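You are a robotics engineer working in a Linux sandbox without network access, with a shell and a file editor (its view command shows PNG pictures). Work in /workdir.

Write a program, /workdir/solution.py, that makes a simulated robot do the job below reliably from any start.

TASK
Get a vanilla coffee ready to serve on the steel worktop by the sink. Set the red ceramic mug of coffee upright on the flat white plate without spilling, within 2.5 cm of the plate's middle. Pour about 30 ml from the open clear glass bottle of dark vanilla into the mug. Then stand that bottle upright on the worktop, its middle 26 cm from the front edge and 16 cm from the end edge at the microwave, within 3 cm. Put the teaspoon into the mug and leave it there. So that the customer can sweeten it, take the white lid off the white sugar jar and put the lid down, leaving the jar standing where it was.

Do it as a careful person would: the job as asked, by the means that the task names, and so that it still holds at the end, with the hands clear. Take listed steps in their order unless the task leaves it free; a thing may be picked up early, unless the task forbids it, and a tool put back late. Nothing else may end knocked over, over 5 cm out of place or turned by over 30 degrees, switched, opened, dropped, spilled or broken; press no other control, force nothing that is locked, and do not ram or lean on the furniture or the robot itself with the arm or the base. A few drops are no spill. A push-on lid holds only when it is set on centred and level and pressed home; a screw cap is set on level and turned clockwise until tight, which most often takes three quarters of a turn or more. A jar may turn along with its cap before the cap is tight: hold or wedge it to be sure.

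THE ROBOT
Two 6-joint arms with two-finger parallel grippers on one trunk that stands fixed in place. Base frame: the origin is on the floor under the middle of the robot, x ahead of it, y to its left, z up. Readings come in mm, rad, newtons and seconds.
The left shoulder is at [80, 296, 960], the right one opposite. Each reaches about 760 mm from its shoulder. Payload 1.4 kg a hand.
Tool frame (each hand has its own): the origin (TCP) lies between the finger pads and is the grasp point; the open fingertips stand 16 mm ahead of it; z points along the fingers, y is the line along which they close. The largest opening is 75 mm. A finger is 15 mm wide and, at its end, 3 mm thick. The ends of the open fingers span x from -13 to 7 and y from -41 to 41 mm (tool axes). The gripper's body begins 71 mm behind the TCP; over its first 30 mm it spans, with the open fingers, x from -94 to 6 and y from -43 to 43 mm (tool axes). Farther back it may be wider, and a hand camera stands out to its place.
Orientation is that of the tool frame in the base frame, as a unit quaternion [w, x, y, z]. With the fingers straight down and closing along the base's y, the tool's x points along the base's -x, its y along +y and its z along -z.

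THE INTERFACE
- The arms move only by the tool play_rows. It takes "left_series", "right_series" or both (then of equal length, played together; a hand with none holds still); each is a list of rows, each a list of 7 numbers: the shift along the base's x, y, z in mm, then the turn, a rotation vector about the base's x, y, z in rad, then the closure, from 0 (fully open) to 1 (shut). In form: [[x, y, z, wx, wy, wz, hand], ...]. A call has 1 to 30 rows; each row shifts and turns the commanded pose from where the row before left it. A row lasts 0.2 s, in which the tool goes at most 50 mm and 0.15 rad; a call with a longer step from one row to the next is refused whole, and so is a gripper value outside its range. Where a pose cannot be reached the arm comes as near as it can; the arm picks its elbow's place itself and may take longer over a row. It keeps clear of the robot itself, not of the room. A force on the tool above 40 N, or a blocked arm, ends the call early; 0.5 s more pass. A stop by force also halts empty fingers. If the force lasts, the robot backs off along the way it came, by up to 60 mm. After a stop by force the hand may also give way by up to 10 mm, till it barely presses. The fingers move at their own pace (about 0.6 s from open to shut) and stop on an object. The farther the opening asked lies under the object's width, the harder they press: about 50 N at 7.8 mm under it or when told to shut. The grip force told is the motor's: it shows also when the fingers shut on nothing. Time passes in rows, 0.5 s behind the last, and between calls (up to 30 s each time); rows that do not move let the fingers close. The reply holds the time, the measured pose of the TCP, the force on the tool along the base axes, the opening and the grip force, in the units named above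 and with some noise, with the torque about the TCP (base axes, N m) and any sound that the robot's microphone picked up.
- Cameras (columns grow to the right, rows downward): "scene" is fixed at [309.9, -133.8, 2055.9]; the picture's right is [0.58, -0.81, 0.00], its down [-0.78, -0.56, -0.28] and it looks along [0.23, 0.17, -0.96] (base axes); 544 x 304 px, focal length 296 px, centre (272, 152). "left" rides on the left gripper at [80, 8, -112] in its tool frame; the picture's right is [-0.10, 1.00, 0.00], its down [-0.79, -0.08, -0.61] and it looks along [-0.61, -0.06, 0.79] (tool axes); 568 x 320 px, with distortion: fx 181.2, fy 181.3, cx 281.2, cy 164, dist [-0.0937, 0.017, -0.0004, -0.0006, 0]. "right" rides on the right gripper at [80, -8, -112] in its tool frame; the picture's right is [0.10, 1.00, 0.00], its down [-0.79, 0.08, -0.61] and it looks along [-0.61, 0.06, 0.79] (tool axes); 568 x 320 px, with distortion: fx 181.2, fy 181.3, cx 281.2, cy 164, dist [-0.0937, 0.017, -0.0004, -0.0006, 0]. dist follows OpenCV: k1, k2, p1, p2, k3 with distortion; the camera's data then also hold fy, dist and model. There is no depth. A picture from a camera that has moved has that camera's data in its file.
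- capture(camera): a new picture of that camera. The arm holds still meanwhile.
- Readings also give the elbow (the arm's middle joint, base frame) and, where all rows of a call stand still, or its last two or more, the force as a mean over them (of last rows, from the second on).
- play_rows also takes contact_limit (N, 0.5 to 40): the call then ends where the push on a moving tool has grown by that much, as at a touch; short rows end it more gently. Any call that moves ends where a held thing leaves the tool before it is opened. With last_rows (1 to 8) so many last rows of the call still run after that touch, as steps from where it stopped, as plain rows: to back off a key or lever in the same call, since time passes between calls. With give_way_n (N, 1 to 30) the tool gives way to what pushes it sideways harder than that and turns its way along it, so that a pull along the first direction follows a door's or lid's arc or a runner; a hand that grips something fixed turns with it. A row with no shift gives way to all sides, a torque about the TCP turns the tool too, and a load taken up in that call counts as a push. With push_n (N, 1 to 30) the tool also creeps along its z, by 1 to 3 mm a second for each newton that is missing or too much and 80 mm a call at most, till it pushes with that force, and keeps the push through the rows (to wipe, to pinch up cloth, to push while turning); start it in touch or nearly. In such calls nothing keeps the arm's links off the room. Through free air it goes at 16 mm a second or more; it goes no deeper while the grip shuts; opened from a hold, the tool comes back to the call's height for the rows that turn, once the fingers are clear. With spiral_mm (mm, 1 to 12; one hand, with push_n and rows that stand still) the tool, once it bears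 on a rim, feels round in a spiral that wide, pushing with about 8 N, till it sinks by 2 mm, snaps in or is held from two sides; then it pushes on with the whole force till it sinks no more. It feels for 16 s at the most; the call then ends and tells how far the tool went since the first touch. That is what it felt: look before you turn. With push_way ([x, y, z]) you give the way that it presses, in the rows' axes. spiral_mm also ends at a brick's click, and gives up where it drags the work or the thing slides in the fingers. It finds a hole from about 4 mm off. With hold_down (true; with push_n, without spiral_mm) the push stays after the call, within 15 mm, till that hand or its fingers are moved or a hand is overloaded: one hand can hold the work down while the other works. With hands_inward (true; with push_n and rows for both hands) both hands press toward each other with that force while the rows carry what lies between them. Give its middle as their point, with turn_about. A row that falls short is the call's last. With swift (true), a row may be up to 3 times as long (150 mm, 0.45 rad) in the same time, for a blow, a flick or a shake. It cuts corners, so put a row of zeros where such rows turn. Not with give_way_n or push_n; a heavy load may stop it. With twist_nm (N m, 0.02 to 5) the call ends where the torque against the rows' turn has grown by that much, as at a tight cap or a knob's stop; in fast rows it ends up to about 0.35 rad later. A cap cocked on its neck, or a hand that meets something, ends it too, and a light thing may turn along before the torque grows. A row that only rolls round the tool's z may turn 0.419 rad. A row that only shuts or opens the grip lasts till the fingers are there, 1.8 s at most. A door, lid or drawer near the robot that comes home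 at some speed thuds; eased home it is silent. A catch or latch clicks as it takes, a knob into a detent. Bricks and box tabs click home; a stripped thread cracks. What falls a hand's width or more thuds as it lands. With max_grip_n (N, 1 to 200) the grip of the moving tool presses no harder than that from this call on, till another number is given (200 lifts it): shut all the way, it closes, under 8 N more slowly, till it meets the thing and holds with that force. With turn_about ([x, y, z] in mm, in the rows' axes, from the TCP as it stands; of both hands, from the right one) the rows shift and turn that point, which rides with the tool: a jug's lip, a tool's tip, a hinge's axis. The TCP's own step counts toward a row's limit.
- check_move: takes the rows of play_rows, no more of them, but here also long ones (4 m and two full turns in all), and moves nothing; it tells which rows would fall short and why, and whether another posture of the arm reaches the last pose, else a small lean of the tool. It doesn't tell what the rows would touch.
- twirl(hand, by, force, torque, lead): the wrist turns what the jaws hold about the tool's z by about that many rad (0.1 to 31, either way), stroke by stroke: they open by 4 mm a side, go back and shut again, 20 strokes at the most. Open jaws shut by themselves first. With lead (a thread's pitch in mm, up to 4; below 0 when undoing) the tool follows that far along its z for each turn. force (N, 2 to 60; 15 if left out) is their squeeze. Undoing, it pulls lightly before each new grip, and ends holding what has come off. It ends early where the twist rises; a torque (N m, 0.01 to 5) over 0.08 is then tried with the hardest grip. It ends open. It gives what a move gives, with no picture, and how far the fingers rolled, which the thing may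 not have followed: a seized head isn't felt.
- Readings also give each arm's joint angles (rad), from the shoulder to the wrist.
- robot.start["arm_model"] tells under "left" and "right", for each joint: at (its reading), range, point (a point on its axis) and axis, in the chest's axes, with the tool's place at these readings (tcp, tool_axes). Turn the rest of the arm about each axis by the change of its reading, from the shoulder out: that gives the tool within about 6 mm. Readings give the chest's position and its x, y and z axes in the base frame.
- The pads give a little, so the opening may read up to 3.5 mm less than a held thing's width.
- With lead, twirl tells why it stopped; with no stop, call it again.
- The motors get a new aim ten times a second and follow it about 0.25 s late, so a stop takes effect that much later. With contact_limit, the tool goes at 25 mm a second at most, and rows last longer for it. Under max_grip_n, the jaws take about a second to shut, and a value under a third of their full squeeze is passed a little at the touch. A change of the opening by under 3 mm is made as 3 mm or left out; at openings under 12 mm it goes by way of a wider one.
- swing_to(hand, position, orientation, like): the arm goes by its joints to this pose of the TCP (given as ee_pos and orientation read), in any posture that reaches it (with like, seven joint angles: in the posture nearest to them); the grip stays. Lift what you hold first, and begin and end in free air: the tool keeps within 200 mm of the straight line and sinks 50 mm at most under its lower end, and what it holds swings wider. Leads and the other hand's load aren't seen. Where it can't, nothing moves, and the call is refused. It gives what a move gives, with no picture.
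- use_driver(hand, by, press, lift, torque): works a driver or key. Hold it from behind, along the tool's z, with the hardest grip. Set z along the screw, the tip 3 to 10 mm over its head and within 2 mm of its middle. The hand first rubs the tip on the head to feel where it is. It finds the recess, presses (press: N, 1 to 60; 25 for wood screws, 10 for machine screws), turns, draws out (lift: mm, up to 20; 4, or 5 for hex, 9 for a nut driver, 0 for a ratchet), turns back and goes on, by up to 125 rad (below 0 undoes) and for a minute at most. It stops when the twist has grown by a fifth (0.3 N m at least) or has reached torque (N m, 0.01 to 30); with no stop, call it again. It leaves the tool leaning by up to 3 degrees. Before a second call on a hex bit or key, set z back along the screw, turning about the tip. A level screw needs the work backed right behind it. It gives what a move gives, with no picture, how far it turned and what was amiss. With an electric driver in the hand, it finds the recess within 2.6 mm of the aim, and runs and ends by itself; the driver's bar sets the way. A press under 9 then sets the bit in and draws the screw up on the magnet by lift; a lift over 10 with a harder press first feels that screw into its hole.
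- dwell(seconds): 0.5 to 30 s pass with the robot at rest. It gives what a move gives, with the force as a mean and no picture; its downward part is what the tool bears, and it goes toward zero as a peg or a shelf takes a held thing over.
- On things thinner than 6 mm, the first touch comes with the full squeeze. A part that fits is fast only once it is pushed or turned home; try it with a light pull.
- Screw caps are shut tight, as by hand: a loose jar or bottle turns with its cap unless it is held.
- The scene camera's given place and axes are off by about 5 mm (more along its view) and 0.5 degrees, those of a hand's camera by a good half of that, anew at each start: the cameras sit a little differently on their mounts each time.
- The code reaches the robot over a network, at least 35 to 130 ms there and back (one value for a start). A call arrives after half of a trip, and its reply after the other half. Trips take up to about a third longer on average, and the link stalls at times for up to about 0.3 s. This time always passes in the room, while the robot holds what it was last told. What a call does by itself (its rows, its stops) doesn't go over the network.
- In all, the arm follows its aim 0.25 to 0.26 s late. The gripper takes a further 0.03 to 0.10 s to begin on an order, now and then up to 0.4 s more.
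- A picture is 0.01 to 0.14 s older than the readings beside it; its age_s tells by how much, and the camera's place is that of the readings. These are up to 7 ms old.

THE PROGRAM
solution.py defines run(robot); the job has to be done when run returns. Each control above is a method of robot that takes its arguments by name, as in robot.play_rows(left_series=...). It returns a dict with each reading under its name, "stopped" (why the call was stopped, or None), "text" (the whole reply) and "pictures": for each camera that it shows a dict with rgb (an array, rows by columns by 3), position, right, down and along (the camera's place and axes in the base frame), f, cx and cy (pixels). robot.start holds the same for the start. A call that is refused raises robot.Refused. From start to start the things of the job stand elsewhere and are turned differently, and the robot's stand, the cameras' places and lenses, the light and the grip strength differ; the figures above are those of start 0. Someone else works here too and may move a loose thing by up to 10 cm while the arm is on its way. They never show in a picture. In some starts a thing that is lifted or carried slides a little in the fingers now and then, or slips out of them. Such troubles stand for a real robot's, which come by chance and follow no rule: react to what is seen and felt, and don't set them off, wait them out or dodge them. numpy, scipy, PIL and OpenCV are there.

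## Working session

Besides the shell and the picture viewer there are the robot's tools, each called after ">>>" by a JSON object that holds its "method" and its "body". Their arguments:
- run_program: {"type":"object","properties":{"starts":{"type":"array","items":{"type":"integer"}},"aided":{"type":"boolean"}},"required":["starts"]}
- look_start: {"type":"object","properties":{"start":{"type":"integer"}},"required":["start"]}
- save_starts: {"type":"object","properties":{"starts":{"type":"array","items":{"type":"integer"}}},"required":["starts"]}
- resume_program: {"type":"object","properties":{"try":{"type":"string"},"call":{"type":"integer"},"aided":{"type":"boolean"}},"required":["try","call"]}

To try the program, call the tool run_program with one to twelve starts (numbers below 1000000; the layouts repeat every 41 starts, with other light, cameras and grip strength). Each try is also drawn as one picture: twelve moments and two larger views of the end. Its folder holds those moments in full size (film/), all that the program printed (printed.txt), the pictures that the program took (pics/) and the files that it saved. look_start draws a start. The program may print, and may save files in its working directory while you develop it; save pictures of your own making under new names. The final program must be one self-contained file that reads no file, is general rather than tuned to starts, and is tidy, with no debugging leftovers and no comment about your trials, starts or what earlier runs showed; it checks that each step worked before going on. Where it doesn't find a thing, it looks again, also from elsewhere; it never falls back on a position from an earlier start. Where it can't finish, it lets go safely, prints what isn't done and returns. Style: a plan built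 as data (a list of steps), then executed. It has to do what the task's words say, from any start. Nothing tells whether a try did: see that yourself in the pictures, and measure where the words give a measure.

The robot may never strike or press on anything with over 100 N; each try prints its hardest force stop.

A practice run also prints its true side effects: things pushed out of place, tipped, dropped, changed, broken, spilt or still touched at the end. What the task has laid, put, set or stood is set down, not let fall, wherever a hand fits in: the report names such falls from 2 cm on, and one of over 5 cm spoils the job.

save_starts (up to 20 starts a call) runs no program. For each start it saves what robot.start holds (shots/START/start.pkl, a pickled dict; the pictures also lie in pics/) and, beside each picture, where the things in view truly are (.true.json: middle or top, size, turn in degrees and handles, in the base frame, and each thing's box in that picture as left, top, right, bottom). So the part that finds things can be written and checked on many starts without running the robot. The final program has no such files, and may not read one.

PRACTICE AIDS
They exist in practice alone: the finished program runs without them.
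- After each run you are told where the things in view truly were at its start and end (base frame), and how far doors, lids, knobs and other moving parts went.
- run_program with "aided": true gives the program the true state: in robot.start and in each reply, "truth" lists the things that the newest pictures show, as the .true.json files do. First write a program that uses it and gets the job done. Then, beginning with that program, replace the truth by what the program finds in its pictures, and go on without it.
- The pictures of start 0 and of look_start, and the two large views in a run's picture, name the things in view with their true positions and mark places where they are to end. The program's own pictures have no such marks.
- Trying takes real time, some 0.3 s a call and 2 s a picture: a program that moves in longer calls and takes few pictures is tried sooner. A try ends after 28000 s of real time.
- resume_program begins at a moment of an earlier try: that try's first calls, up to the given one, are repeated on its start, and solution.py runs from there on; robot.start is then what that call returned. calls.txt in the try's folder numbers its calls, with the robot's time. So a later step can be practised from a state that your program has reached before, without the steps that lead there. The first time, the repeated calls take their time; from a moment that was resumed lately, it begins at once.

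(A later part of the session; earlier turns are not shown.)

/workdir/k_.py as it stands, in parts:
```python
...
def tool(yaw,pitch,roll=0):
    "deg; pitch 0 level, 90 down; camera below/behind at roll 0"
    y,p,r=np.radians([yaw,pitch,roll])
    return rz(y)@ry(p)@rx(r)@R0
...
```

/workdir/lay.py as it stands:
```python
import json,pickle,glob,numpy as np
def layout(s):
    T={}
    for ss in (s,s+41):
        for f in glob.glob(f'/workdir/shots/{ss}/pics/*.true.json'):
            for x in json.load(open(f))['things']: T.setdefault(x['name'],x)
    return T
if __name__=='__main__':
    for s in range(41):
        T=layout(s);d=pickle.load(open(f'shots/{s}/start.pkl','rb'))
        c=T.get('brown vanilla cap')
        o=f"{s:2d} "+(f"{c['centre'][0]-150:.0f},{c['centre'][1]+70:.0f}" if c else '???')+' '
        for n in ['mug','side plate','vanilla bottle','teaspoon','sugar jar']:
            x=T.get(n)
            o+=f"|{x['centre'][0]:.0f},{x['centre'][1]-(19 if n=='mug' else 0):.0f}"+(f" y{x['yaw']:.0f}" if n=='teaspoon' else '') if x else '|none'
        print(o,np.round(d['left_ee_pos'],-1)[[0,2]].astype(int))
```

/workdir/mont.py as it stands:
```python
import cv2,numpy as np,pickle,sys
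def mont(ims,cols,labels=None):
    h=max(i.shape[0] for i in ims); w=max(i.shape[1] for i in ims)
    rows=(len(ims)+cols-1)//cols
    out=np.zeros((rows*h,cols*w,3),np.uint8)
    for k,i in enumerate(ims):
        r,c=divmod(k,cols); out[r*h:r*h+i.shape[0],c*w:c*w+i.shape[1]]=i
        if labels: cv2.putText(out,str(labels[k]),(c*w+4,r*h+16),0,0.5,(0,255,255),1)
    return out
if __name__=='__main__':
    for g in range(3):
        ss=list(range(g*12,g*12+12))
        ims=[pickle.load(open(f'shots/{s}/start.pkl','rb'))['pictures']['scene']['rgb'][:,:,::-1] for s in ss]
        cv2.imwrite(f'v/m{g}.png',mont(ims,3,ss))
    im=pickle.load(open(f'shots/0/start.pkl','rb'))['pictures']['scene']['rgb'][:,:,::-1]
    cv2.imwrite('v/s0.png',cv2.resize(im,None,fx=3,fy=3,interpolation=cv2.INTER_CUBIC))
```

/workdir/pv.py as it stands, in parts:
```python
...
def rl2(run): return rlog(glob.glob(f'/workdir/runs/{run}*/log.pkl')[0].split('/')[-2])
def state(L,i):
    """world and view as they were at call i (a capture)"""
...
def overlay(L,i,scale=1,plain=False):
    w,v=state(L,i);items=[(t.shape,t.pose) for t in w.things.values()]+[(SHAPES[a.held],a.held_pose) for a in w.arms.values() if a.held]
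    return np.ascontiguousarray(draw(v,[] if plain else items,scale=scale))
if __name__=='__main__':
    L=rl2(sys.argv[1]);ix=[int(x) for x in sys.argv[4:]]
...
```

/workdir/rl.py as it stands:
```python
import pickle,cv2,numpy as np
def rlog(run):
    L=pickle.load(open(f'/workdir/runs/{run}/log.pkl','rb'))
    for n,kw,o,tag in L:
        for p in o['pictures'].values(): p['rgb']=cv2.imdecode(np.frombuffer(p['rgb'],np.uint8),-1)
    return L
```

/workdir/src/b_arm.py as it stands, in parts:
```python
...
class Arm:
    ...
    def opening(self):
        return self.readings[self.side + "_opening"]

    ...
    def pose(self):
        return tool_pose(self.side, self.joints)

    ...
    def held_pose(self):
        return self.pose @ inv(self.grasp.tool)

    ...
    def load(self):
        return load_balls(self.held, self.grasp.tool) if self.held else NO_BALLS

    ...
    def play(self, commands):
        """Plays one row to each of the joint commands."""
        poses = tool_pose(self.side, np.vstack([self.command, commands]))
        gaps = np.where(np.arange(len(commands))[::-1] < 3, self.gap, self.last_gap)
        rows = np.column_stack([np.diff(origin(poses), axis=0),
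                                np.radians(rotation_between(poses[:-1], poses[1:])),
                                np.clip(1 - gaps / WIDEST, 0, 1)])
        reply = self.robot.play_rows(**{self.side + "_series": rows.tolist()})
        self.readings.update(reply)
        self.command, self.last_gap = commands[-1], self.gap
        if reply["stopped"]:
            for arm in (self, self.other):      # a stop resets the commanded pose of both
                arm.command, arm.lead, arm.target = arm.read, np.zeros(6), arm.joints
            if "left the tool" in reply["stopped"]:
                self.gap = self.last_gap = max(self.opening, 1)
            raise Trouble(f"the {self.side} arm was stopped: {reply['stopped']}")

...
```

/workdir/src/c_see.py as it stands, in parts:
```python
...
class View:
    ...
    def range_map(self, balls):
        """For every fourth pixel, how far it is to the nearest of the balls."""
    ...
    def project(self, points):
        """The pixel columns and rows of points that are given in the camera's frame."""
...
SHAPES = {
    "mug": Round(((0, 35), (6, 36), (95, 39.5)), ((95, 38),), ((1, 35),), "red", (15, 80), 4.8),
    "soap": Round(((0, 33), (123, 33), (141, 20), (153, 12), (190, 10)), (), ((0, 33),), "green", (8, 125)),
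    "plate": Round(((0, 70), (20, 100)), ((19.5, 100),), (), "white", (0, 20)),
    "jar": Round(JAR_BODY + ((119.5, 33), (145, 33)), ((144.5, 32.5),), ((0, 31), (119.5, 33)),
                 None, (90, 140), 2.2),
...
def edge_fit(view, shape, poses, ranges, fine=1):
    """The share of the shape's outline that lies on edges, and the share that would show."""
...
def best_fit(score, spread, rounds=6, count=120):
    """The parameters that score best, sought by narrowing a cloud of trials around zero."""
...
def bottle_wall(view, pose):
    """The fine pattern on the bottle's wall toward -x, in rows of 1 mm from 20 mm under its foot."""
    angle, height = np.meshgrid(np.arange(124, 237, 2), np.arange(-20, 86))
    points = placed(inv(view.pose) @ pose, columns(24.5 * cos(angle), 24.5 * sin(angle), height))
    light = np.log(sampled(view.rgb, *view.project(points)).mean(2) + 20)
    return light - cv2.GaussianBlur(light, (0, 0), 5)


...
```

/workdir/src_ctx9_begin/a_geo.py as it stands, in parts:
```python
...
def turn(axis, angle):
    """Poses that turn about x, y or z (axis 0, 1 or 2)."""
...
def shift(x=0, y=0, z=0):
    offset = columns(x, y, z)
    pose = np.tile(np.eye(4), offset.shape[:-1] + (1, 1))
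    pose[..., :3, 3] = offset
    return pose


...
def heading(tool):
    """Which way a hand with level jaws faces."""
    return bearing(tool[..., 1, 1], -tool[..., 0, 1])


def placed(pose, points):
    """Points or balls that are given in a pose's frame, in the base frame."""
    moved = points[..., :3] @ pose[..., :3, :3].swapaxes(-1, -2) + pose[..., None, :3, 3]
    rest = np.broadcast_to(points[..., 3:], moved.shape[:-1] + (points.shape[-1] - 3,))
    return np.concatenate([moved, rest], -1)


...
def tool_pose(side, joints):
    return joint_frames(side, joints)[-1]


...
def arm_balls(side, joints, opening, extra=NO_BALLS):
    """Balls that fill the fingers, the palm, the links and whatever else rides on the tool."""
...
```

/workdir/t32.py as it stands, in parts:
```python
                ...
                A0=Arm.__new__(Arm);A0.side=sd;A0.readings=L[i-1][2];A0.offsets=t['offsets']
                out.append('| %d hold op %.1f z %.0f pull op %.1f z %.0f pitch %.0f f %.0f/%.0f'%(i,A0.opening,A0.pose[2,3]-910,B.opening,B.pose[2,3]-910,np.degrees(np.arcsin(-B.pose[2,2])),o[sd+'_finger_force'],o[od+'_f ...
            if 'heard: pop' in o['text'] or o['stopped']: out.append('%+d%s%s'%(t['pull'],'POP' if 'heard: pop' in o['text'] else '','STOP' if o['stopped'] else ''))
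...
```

View /workdir/v/a.png

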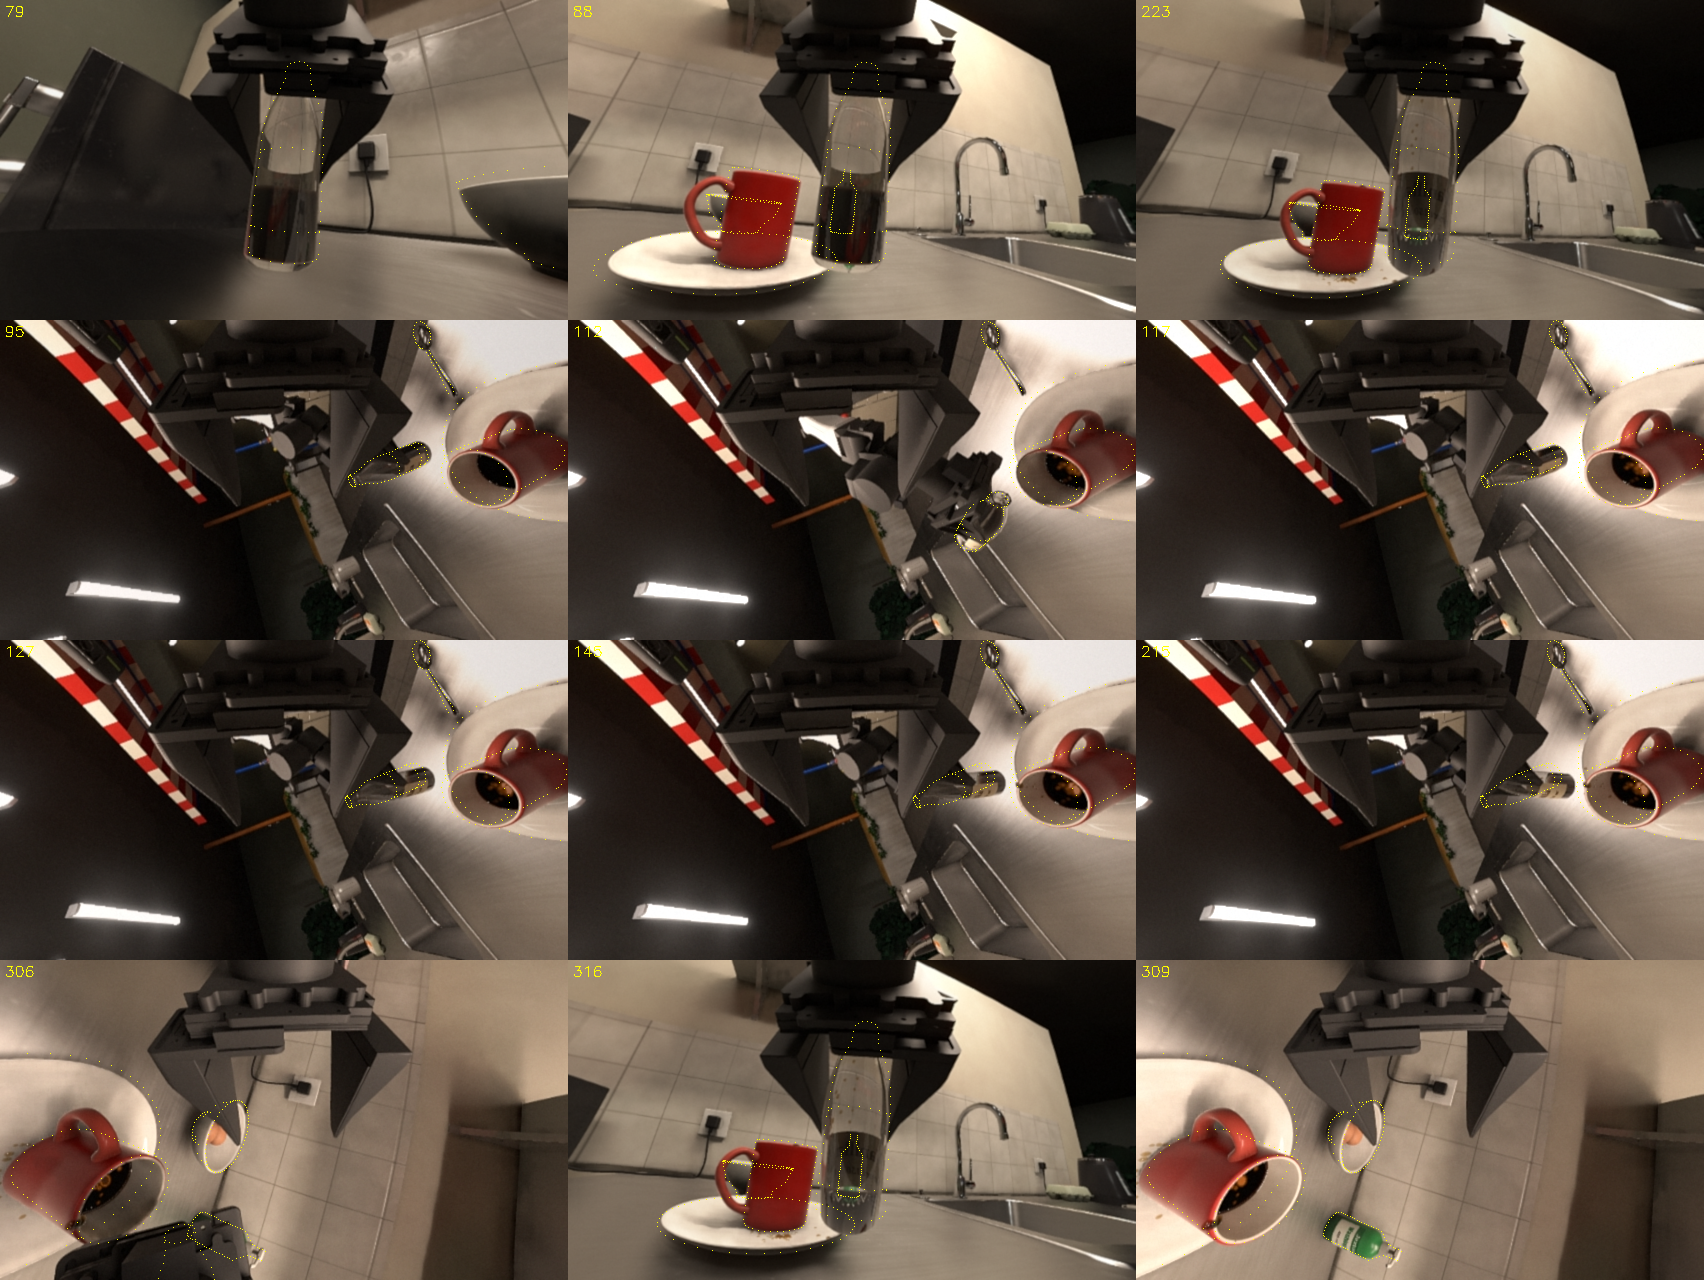

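```bash
cd /workdir && cat > t42.py <<'E'
"""held bottle before/after the pour: python t42.py RUN..."""
from pv import *
def pair(L):
    d=[i for i,e in enumerate(L) if 'dose' in e[3].get('stack',[])]
    if not d: return None
    sd=next(L[i][3]['side'] for i in d if L[i][0]=='play_rows')
    end=next(i for i in range(d[0],len(L)) if 'dose' not in L[i][3].get('stack',[]))
    own=[i for i,e in enumerate(L) if e[0]=='capture' and e[1]['camera']==sd]
    return sd,max(i for i in own if i<d[0]),min(i for i in own if i>=end),d[0],end
if __name__=='__main__':
    ims=[]
    for r in sys.argv[1:]:
        L=rl2(r);p=pair(L)
        if not p: continue
        sd,a,b,d0,d1=p
        mv=[i for i in range(d0,d1) if L[i][0]=='play_rows'];g=L[mv[0]][3]['grasp']
        top=max(mv,key=lambda i:-(tool_pose(sd,L[i][3]['target'])@inv(g))[2,2]);T=tool_pose(sd,L[top][3]['target'])
        print(r,sd,'h%.0f p%.0f'%(g[2,3],np.degrees(np.arcsin(-g[2,2]))),'y-up %.2f'%T[2,1],'force %.0f'%L[mv[0]][2][sd+'_finger_force'],'op %.1f %.1f'%(L[mv[0]][2][sd+'_opening'],L[mv[-1]][2][sd+'_opening']),'dur %.0f'%(L[mv[-1]][2]['time']-L[mv[0]][2]['time']))
        row=[]
        for i in (a,b):
            im=overlay(L,i,1)[70:300,210:360].copy();im=np.clip(255*(im/255.)**.6,0,255).astype(np.uint8);cv2.putText(im,r[-3:],(2,12),0,.45,(0,255,255));row.append(im)
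        ims.append(np.hstack(row))
    while len(ims)%6: ims.append(0*ims[0])
    cv2.imwrite('v/a.png',np.vstack([np.hstack(ims[i:i+6]) for i in range(0,len(ims),6)]))
E
python t42.py $(ls runs | grep -E "^02[234]_")
```

```text
022_start212 right h75 p17 y-up -0.70 force 52 op 48.0 48.0 dur 60
022_start216 left h65 p22 y-up 0.84 force 50 op 47.0 47.0 dur 56
022_start218 left h75 p17 y-up 0.92 force 60 op 47.5 47.0 dur 55
022_start219 left h75 p17 y-up 0.84 force 50 op 47.2 47.0 dur 56
022_start220 left h65 p22 y-up 0.84 force 59 op 46.9 46.9 dur 93
022_start221 right h65 p22 y-up -0.71 force 59 op 48.5 47.5 dur 62
022_start225 left h65 p22 y-up -0.96 force 60 op 48.0 47.8 dur 56
022_start226 left h65 p22 y-up 0.92 force 56 op 48.5 48.5 dur 53
023_start227 left h75 p17 y-up 0.70 force 52 op 48.1 47.9 dur 77
023_start229 left h65 p22 y-up 0.70 force 59 op 48.6 48.3 dur 66
023_start231 right h65 p22 y-up -0.70 force 54 op 48.3 47.2 dur 80
023_start233 left h65 p22 y-up 0.84 force 57 op 48.0 47.7 dur 56
023_start237 right h65 p22 y-up -0.84 force 56 op 47.9 47.9 dur 55
023_start240 left h65 p22 y-up 0.84 force 53 op 48.3 48.3 dur 57
023_start241 left h75 p17 y-up 0.84 force 52 op 47.3 47.3 dur 54
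023_start244 left h75 p17 y-up 0.84 force 56 op 49.0 48.4 dur 52
023_start245 left h65 p22 y-up 0.92 force 55 op 49.2 49.2 dur 52
024_start410 left h65 p22 y-up 0.92 force 50 op 48.2 48.1 dur 52
024_start411 left h75 p17 y-up 0.84 force 54 op 47.2 47.2 dur 52
024_start412 left h75 p17 y-up 0.85 force 57 op 48.6 48.3 dur 53
024_start413 left h75 p17 y-up -0.92 force 54 op 49.1 48.9 dur 70
024_start415 right h65 p22 y-up -0.84 force 50 op 47.0 46.8 dur 93
024_start416 right h65 p22 y-up -0.81 force 50 op 47.7 46.8 dur 294
024_start419 left h83 p13 y-up -0.92 force 59 op 47.1 47.1 dur 74
024_start420 right h65 p22 y-up -0.84 force 51 op 48.3 48.3 dur 69
024_start427 right h65 p22 y-up -0.84 force 56 op 47.0 46.8 dur 90
024_start431 left h75 p17 y-up 0.92 force 57 op 48.8 48.8 dur 52
024_start440 left h75 p17 y-up -0.92 force 55 op 47.0 47.0 dur 45
```

View /workdir/v/a.png

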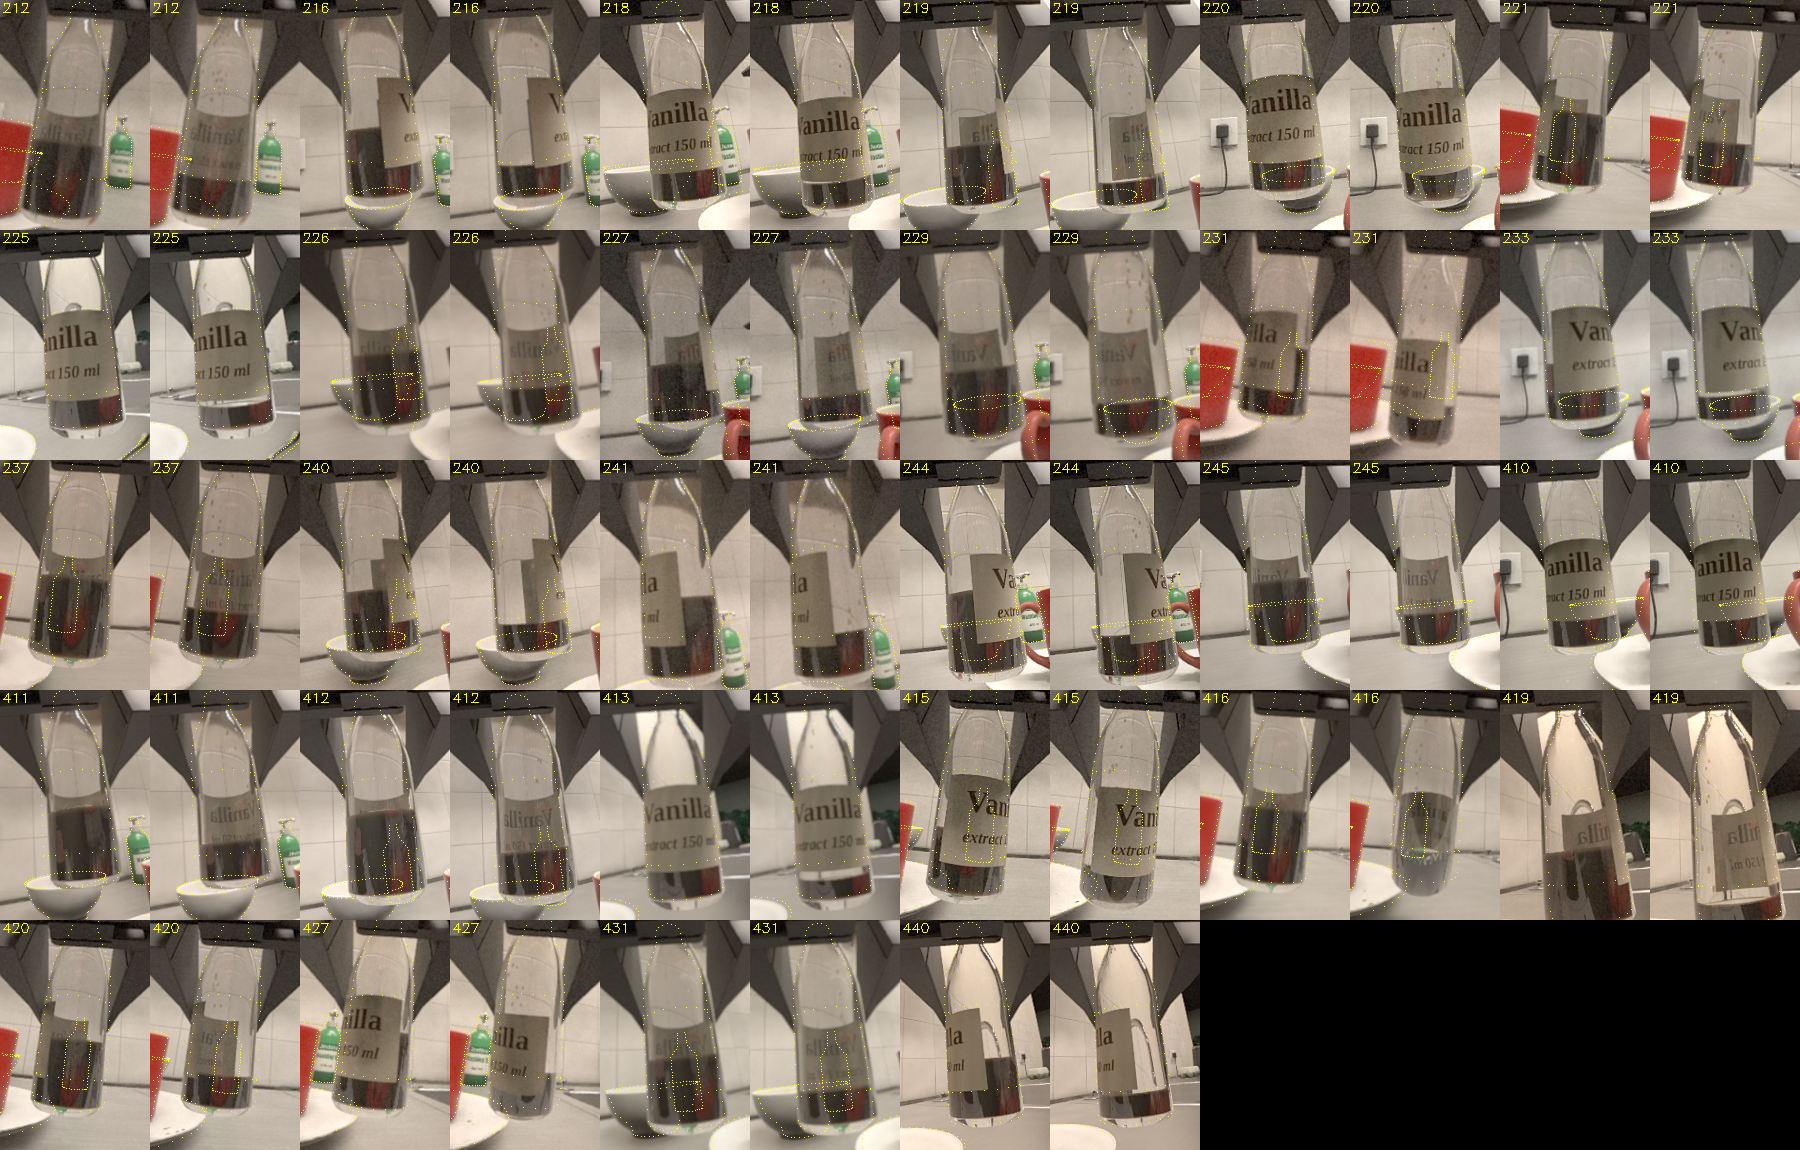

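```bash
cd /workdir && cat > t43.py <<'E'
"""bottle as the watcher sees it, settled pictures: python t43.py RUN..."""
from t42 import *
rows=[]
for r in sys.argv[1:]:
    L=rl2(r);sd,a,b,d0,d1=pair(L);ims=[]
    for i in range(d0,d1):
        if L[i][0]!='capture': continue
        w,v=state(L,i);P=w.arms[sd].held_pose
        if P[2,2]<.95: continue
        u,q=v.project(placed(inv(v.pose)@P,np.array([[0,0,55.],[0,0,0]])));
        if not ims: c=(float(u[0]),float(q[0]));s=int(max(2.6*np.hypot(u[1]-u[0],q[1]-q[0]),90))
        im=cv2.getRectSubPix(v.rgb,(s,s),c);im=cv2.resize(np.clip(255*(im/255)**.7,0,255).astype(np.uint8),(190,190),interpolation=cv2.INTER_CUBIC)[...,::-1].copy()
        t=next(L[k][2]['time'] for k in range(i,0,-1) if L[k][0]=='play_rows')
        for k in range(0,190,19):
            for m in range(0,190,19): im[k,m]=(0,255,0)
        cv2.putText(im,'%s %d t%.0f %.0f %.0fml'%(r[-3:],i,t,L[i][3].get('tilt',0),L[i+1][3]['poured']),(2,12),0,.42,(0,255,255));ims.append(im)
    while len(ims)%9: ims.append(0*ims[0])
    rows+=[np.hstack(ims[k:k+9]) for k in range(0,len(ims),9)]
cv2.imwrite('v/a.png',np.vstack(rows))
E
python t43.py 024_start416 024_start415 024_start427 023_start231 022_start220
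```

```text
(no output)
```

View /workdir/v/a.png

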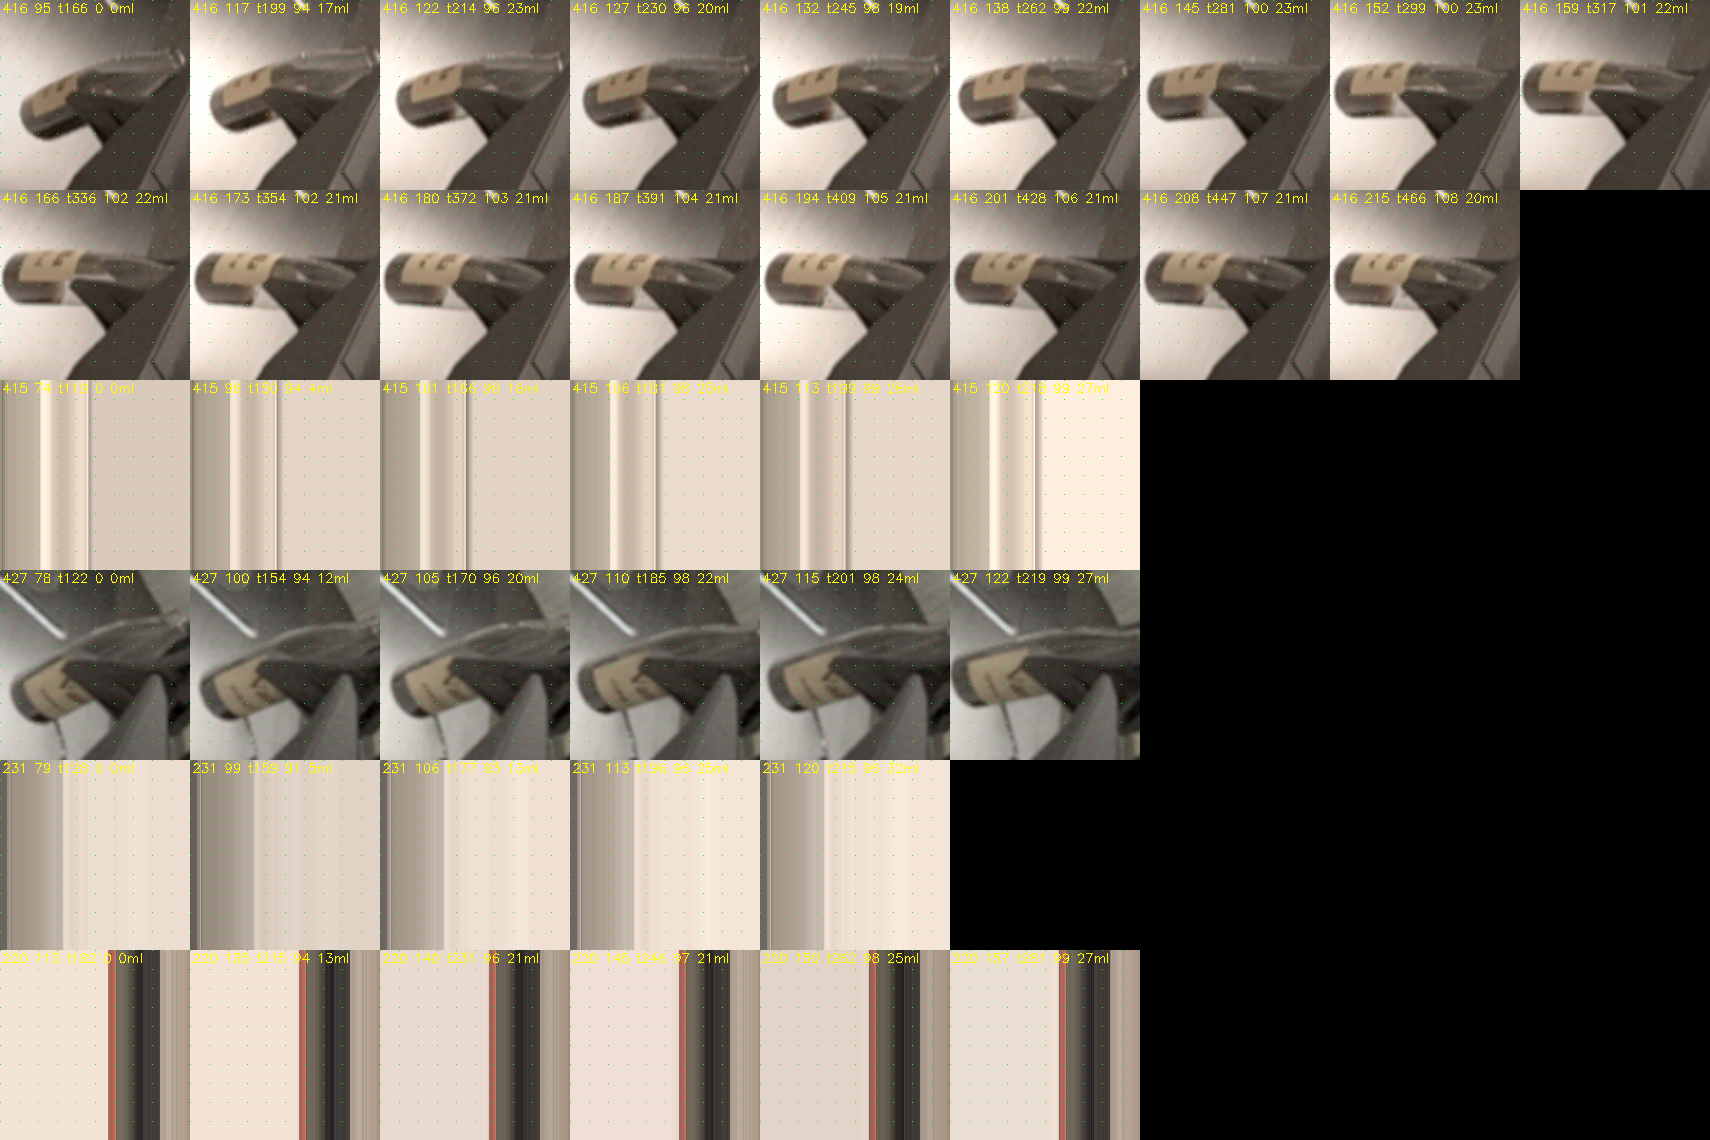

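```bash
cd /workdir && cat > t44.py <<'E'
"""slide measures on the held bottle: python t44.py RUN..."""
from t42 import *
import pickle
def wall(L,i,sd):
    w,v=state(L,i);a=w.arms[sd];return bottle_wall(v,a.held_pose@turn(2,heading(a.grasp.tool)))
out={}
for r in sys.argv[1:]:
    L=rl2(r);p=pair(L)
    if not p: continue
    sd,a,b,d0,d1=p
    g=max(i for i in range(a) if L[i][0]=='capture' and L[i][3]['stack'][-4:-2]==['pick','held_wall'] or 'held_wall' in L[i][3].get('stack',[]) and 'pick' in L[i][3]['stack'])
    out[r]=[wall(L,i,sd) for i in (g,a,b)]
pickle.dump(out,open('walls2.pkl','wb'))
E
python t44.py $(ls runs | grep -E "^02[1234]_") && cat > t45.py <<'E'
from dv import *
import pickle
W=pickle.load(open('walls2.pkl','rb'))
def sl(b,a,lo,hi,m=10):
    f=cv2.matchTemplate(a,b[lo+20:hi+20,m:-m],cv2.TM_CCOEFF_NORMED).max(1);s=lo+20-np.arange(len(f));f=np.where((s>=-5)&(s<=25),f,-1);k=np.argmax(f-np.abs(s)/500);return '%3d %.2f'%(s[k],f[k])
ims=[]
for r,(g,a,b) in W.items():
    print(r[-8:].rjust(9),'pre',sl(g,a,30,76),'| old',sl(g,b,30,76),'| top',sl(g,b,54,80),'| foot',sl(g,b,-4,16),'|| top',sl(a,b,54,80),'| foot',sl(a,b,-4,16))
    im=np.clip(128+300*np.hstack([g,a,b,0*g[:,:4]-1]),0,255).astype(np.uint8)[::-1];im=cv2.resize(im,None,fx=1.7,fy=1.7);cv2.putText(im,r[-3:],(2,12),0,.45,255);ims.append(im)
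while len(ims)%6: ims.append(0*ims[0])
cv2.imwrite('v/a.png',np.vstack([np.hstack(ims[i:i+6]) for i in range(0,len(ims),6)]))
E
python t45.py
```

```text
 _start12 pre   3 0.87 | old   3 0.89 | top   3 0.91 | foot   3 0.78 || top   0 0.97 | foot   0 0.98
 _start19 pre   0 0.76 | old   0 0.80 | top   0 0.63 | foot   0 0.91 || top   0 0.95 | foot   0 0.96
 _start23 pre  -1 0.55 | old  -1 0.37 | top   0 0.64 | foot   0 0.77 || top   1 0.92 | foot   1 0.97
 1_start3 pre   0 0.82 | old   0 0.87 | top   0 0.77 | foot   0 0.87 || top   0 0.96 | foot   0 0.99
 _start45 pre  -2 0.78 | old  -1 0.62 | top  -1 0.81 | foot   1 0.87 || top   1 0.93 | foot   2 0.93
 _start49 pre  -1 0.89 | old  -1 0.57 | top  -1 0.68 | foot   0 0.82 || top   0 0.73 | foot   1 0.88
 _start70 pre   0 0.84 | old  -1 0.68 | top  -1 0.83 | foot   0 0.75 || top   0 0.95 | foot   0 0.97
 _start78 pre   0 0.88 | old   0 0.81 | top  -1 0.78 | foot   0 0.84 || top  -1 0.90 | foot   0 0.95
 start212 pre   1 0.52 | old   0 0.36 | top   0 0.29 | foot   0 0.90 || top  -1 0.81 | foot  -1 0.93
 start216 pre   0 0.88 | old  -1 0.77 | top  -1 0.92 | foot   0 0.56 || top   0 0.96 | foot   0 0.93
 start218 pre   0 0.94 | old   5 0.86 | top   5 0.87 | foot   4 0.57 || top   6 0.87 | foot   3 0.74
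 start219 pre   0 0.90 | old  -1 0.76 | top  -2 0.76 | foot  -1 0.72 || top   0 0.91 | foot  -1 0.77
 start220 pre   0 0.89 | old   9 0.79 | top   9 0.89 | foot   4 0.50 || top   9 0.91 | foot   4 0.71
 start221 pre   1 0.81 | old  19 0.56 | top  -1 0.82 | foot   1 0.84 || top  -1 0.85 | foot   0 0.96
 start225 pre  -1 0.91 | old  -1 0.88 | top  -1 0.85 | foot   0 0.53 || top   0 0.92 | foot   1 0.59
 start226 pre  -1 0.91 | old   0 0.77 | top   0 0.90 | foot   0 0.91 || top   1 0.94 | foot   1 0.96
 start227 pre  -1 0.41 | old  -1 0.25 | top  -1 0.44 | foot   0 0.64 || top   0 0.88 | foot   0 0.89
 start229 pre  -1 0.87 | old   0 0.70 | top   0 0.80 | foot   0 0.81 || top   0 0.90 | foot   1 0.92
 start231 pre  -1 0.78 | old  19 0.74 | top  19 0.89 | foot  15 0.75 || top  20 0.87 | foot  16 0.79
 start233 pre   1 0.88 | old   0 0.86 | top   0 0.86 | foot   0 0.75 || top   0 0.97 | foot   0 0.95
 start237 pre   0 0.71 | old   0 0.66 | top   0 0.92 | foot   0 0.86 || top   0 0.94 | foot   0 0.97
 start240 pre   0 0.90 | old   0 0.70 | top   0 0.91 | foot   1 0.85 || top   1 0.97 | foot   1 0.93
 start241 pre   0 0.92 | old   0 0.68 | top   0 0.93 | foot   0 0.86 || top   1 0.92 | foot   0 0.95
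 start244 pre  -1 0.91 | old  -1 0.60 | top  -1 0.86 | foot   1 0.81 || top   0 0.90 | foot   2 0.88
 start245 pre  -1 0.63 | old  -1 0.45 | top   0 0.25 | foot  -1 0.92 || top   0 0.97 | foot   0 0.98
 start410 pre   0 0.81 | old   0 0.84 | top   0 0.74 | foot   0 0.86 || top  -1 0.96 | foot  -1 0.99
 start411 pre   0 0.58 | old   0 0.47 | top   1 0.46 | foot   1 0.90 || top   0 0.97 | foot   0 0.94
 start412 pre  -1 0.57 | old  -1 0.51 | top  -1 0.59 | foot  -1 0.72 || top   0 0.96 | foot   0 0.98
 start413 pre   0 0.70 | old   1 0.78 | top   1 0.65 | foot   1 0.59 || top   1 0.96 | foot   1 0.54
 start415 pre  -1 0.89 | old   7 0.72 | top   7 0.85 | foot   4 0.52 || top   8 0.88 | foot   5 0.66
 start416 pre   0 0.61 | old   0 0.57 | top   0 0.64 | foot   8 0.73 || top   0 0.68 | foot   5 0.61
 start419 pre   1 0.64 | old   0 0.58 | top   0 0.68 | foot   0 0.56 || top  -1 0.94 | foot  -1 0.63
 start420 pre   0 0.52 | old   0 0.41 | top   0 0.45 | foot   0 0.87 || top   0 0.92 | foot   0 0.96
 start427 pre  -1 0.86 | old  12 0.79 | top  12 0.88 | foot   5 0.69 || top  14 0.85 | foot   5 0.75
 start431 pre  -1 0.90 | old  -1 0.72 | top  -1 0.94 | foot  -1 0.92 || top   0 0.97 | foot   0 0.98
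 start440 pre  -1 0.85 | old  -1 0.64 | top  -1 0.78 | foot  -1 0.88 || top   0 0.86 | foot   0 0.93
```

View /workdir/v/a.png

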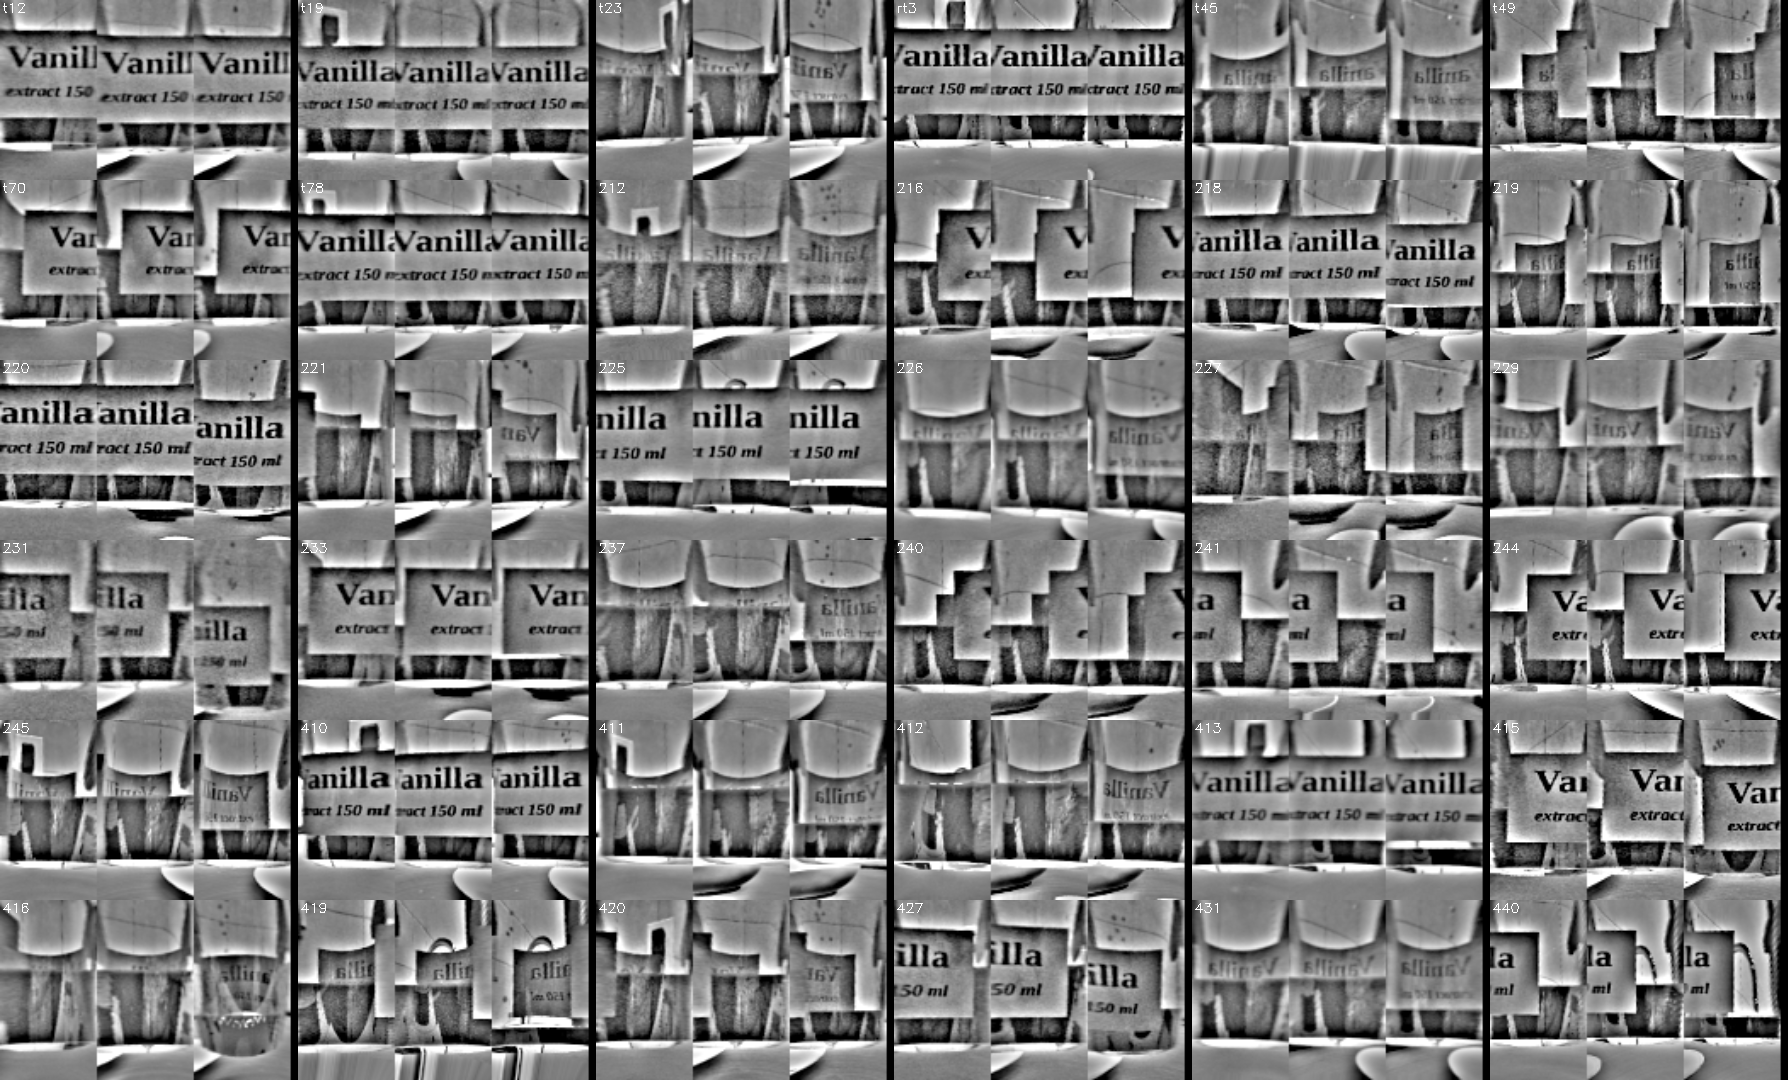

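```bash
cd /workdir && cat > t46.py <<'E'
"""where the bottle sits in the fingers: python t46.py RUN..."""
from t42 import *
def fit(L,i,sd,lean=.7):
    w,v=state(L,i);a=w.arms[sd];pose=a.held_pose@turn(2,heading(a.grasp.tool));shape=SHAPES['bottle']
    ranges=v.range_map(arm_balls(sd,a.joints,a.opening))*0+1e4;h=a.grasp.tool[2,3]
    def P(t):
        x,y,z,f,s=t.T;return pose@shift(x,y,z+h)@turn(1,lean*f)@turn(0,.2*s)@shift(z=-h)
    def score(t):
        fit,shown=edge_fit(v,shape,P(t),ranges,3);return fit/np.maximum(shown,.6)-.002*((t/5)**2).sum(1)
    b=best_fit(score,[5]*5,10,400);return b*[1,1,1,lean,.2],score(b[None])[0]
if __name__=='__main__':
  for r in sys.argv[1:]:
    L=rl2(r);p=pair(L)
    if not p: continue
    sd,a,b,d0,d1=p;g=L[a][3]['arms'][sd]['grasp']
    f0,f1=fit(L,a,sd,.2),fit(L,b,sd,1.5)
    print(r[-8:].rjust(9),sd[0],'h%.0f'%g[2,3],'op %.1f'%L[a][3]['arms'][sd]['opening'],'open0 %.1f'%L[0][2][sd+'_opening'],f0[0][:4].round(1),'%.2f'%f0[1],'->',f1[0][:4].round(1),'%.2f'%f1[1])
E
python t46.py $(ls runs | grep -E "^02[1234]_")
```

```text
 _start12 r h65 op 47.0 open0 75.0 [ 0.3 -0.1 -5.5  0.3] 0.46 -> [ 0.8  0.3 -5.8  1.3] 0.47
 _start19 l h75 op 49.2 open0 75.0 [ 7.4  0.9 -9.6 -1.3] 0.51 -> [ 7.7  0.2 -9.3 -1.6] 0.51
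 _start23 r h65 op 49.3 open0 74.9 [ 8.1  4.3  1.1 -0.5] 0.36 -> [ 8.4  3.8  0.  -2. ] 0.35
 1_start3 l h75 op 49.0 open0 75.1 [ 2.3  0.7 -1.2  0.8] 0.47 -> [ 4.   0.9 -2.8  6. ] 0.49
 _start45 l h89 op 48.3 open0 75.0 [-0.1 -4.2  0.1 -0. ] 0.49 -> [ 1.9 -2.  -3.5 -4.6] 0.59
 _start49 l h75 op 49.0 open0 75.0 [ 7.6 -2.6 -1.8 -0. ] 0.38 -> [ 3.8 -1.5 -3.8  2.5] 0.46
 _start70 r h65 op 48.9 open0 75.1 [ 5.7  0.5  0.2 -1.3] 0.38 -> [ 9.5 -0.3  0.   1.1] 0.36
 _start78 r h65 op 48.8 open0 75.0 [ 4.1 -0.3 -3.8  0.6] 0.46 -> [ 1.1  2.5 -4.1  1.7] 0.43
 start212 r h75 op 48.0 open0 74.9 [ 6.3  1.7 -4.6  1.2] 0.42 -> [ 1.2  2.6 -2.4  6.8] 0.53
 start216 l h65 op 47.0 open0 74.9 [-1.3 -1.  -2.6 -1.4] 0.43 -> [-1.8 -0.8 -2.3 -0.8] 0.48
 start218 l h75 op 47.5 open0 75.0 [ 7.9 -1.8 -2.9  0.7] 0.47 -> [ 9.  -2.  -8.3  1.1] 0.54
 start219 l h75 op 47.2 open0 75.0 [15.3 -0.6 -6.9  1.8] 0.42 -> [13.6 -1.3 -9.9  2. ] 0.49
 start220 l h65 op 46.9 open0 75.0 [-4.  -0.7  0.3 -1.5] 0.40 -> [ 2.8  0.3 -6.9 -2.1] 0.46
 start221 r h65 op 48.5 open0 74.9 [ 7.5  4.9 -1.5 -0.6] 0.34 -> [ 7.7  4.7 -1.8  4.5] 0.32
 start225 l h65 op 48.0 open0 75.0 [-0.7  0.6 -2.1  0.4] 0.41 -> [-1.1 -0.1 -2.6  0.8] 0.41
 start226 l h65 op 48.5 open0 75.1 [-2.6 -3.5 -2.9  0.2] 0.39 -> [-4.  -4.1 -2.7  4.8] 0.41
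 start227 l h75 op 48.1 open0 75.0 [ 4.3 -2.2  3.6  0.4] 0.39 -> [ 7.3 -2.7 -1.1  4. ] 0.47
 start229 l h65 op 48.6 open0 74.9 [-0.1  0.3 -2.1  0.2] 0.33 -> [-4.4  3.4 -1.5  2.3] 0.43
 start231 r h65 op 48.3 open0 74.9 [ 6.7  2.  -1.5 -0.1] 0.40 -> [ 6.   0.1 -2.6  0.1] 0.26
 start233 l h65 op 48.0 open0 74.9 [ 1.3  0.4  0.4 -2.3] 0.46 -> [-2.2  0.3 -1.8 -0.7] 0.50
 start237 r h65 op 47.9 open0 75.0 [-4.6 -0.2  2.7  1.5] 0.39 -> [-3.1 -0.7  1.8 -0.4] 0.38
 start240 l h65 op 48.3 open0 75.0 [ 2.2 -2.3 -2.6  0.4] 0.39 -> [ 6.1 -1.  -4.4 -1.1] 0.46
 start241 l h75 op 47.3 open0 75.1 [ 0.7  0.7 -3.7  2.3] 0.45 -> [ 2.6  1.4 -4.4  4.9] 0.48
 start244 l h75 op 49.0 open0 75.0 [ 4.8 -1.2 -2.1 -0.6] 0.42 -> [ 7.1 -2.7 -4.7  4.4] 0.47
 start245 l h65 op 49.2 open0 74.9 [ 5.6 -1.5 -0.1  0.2] 0.30 -> [ 8.1 -0.4 -0.8  6.1] 0.39
 start410 l h65 op 48.2 open0 75.0 [ 3.7 -2.7 -1.9  0.3] 0.45 -> [ 3.5 -3.1 -1.  -0.1] 0.45
 start411 l h75 op 47.2 open0 75.1 [15.5 -4.1 -0.1  1.3] 0.39 -> [11.4 -2.6 -0.1  7.1] 0.45
 start412 l h75 op 48.6 open0 74.9 [-2.6 -3.8  2.2  0.2] 0.40 -> [  5.7  -3.5  -1.4 -11.3] 0.38
 start413 l h75 op 49.1 open0 74.9 [ 7.1 -0.  -3.8  0.1] 0.54 -> [10.3 -1.7 -5.9  3.7] 0.56
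 start415 r h65 op 47.0 open0 75.0 [-0.2 -0.9 -4.1  0.8] 0.50 -> [ 0.3  0.1 -9.1 -4.4] 0.47
 start416 r h65 op 47.7 open0 75.0 [ 3.8  2.6 -2.4  1.4] 0.35 -> [ 14.6   2.2  -9.6 -12.1] 0.34
 start419 l h83 op 47.1 open0 74.9 [-1.   1.  -1.6  0.9] 0.48 -> [-3.5  0.9 -7.4  0.4] 0.59
 start420 r h65 op 48.3 open0 74.9 [ 9.6  3.  -2.   1.6] 0.33 -> [ 3.6  2.6 -0.6  5. ] 0.42
 start427 r h65 op 47.0 open0 74.9 [-1.4  3.1 -1.1 -0. ] 0.50 -> [  3.6   2.7  -8.9 -10.3] 0.48
 start431 l h75 op 48.8 open0 74.9 [-2.9 -1.4  3.6  0.5] 0.38 -> [-1.2 -1.8  2.9 -0.4] 0.48
 start440 l h75 op 47.0 open0 75.0 [ 9.5  0.4  0.7 -0.4] 0.47 -> [13.5  0.1 -5.4  5.9] 0.52
```

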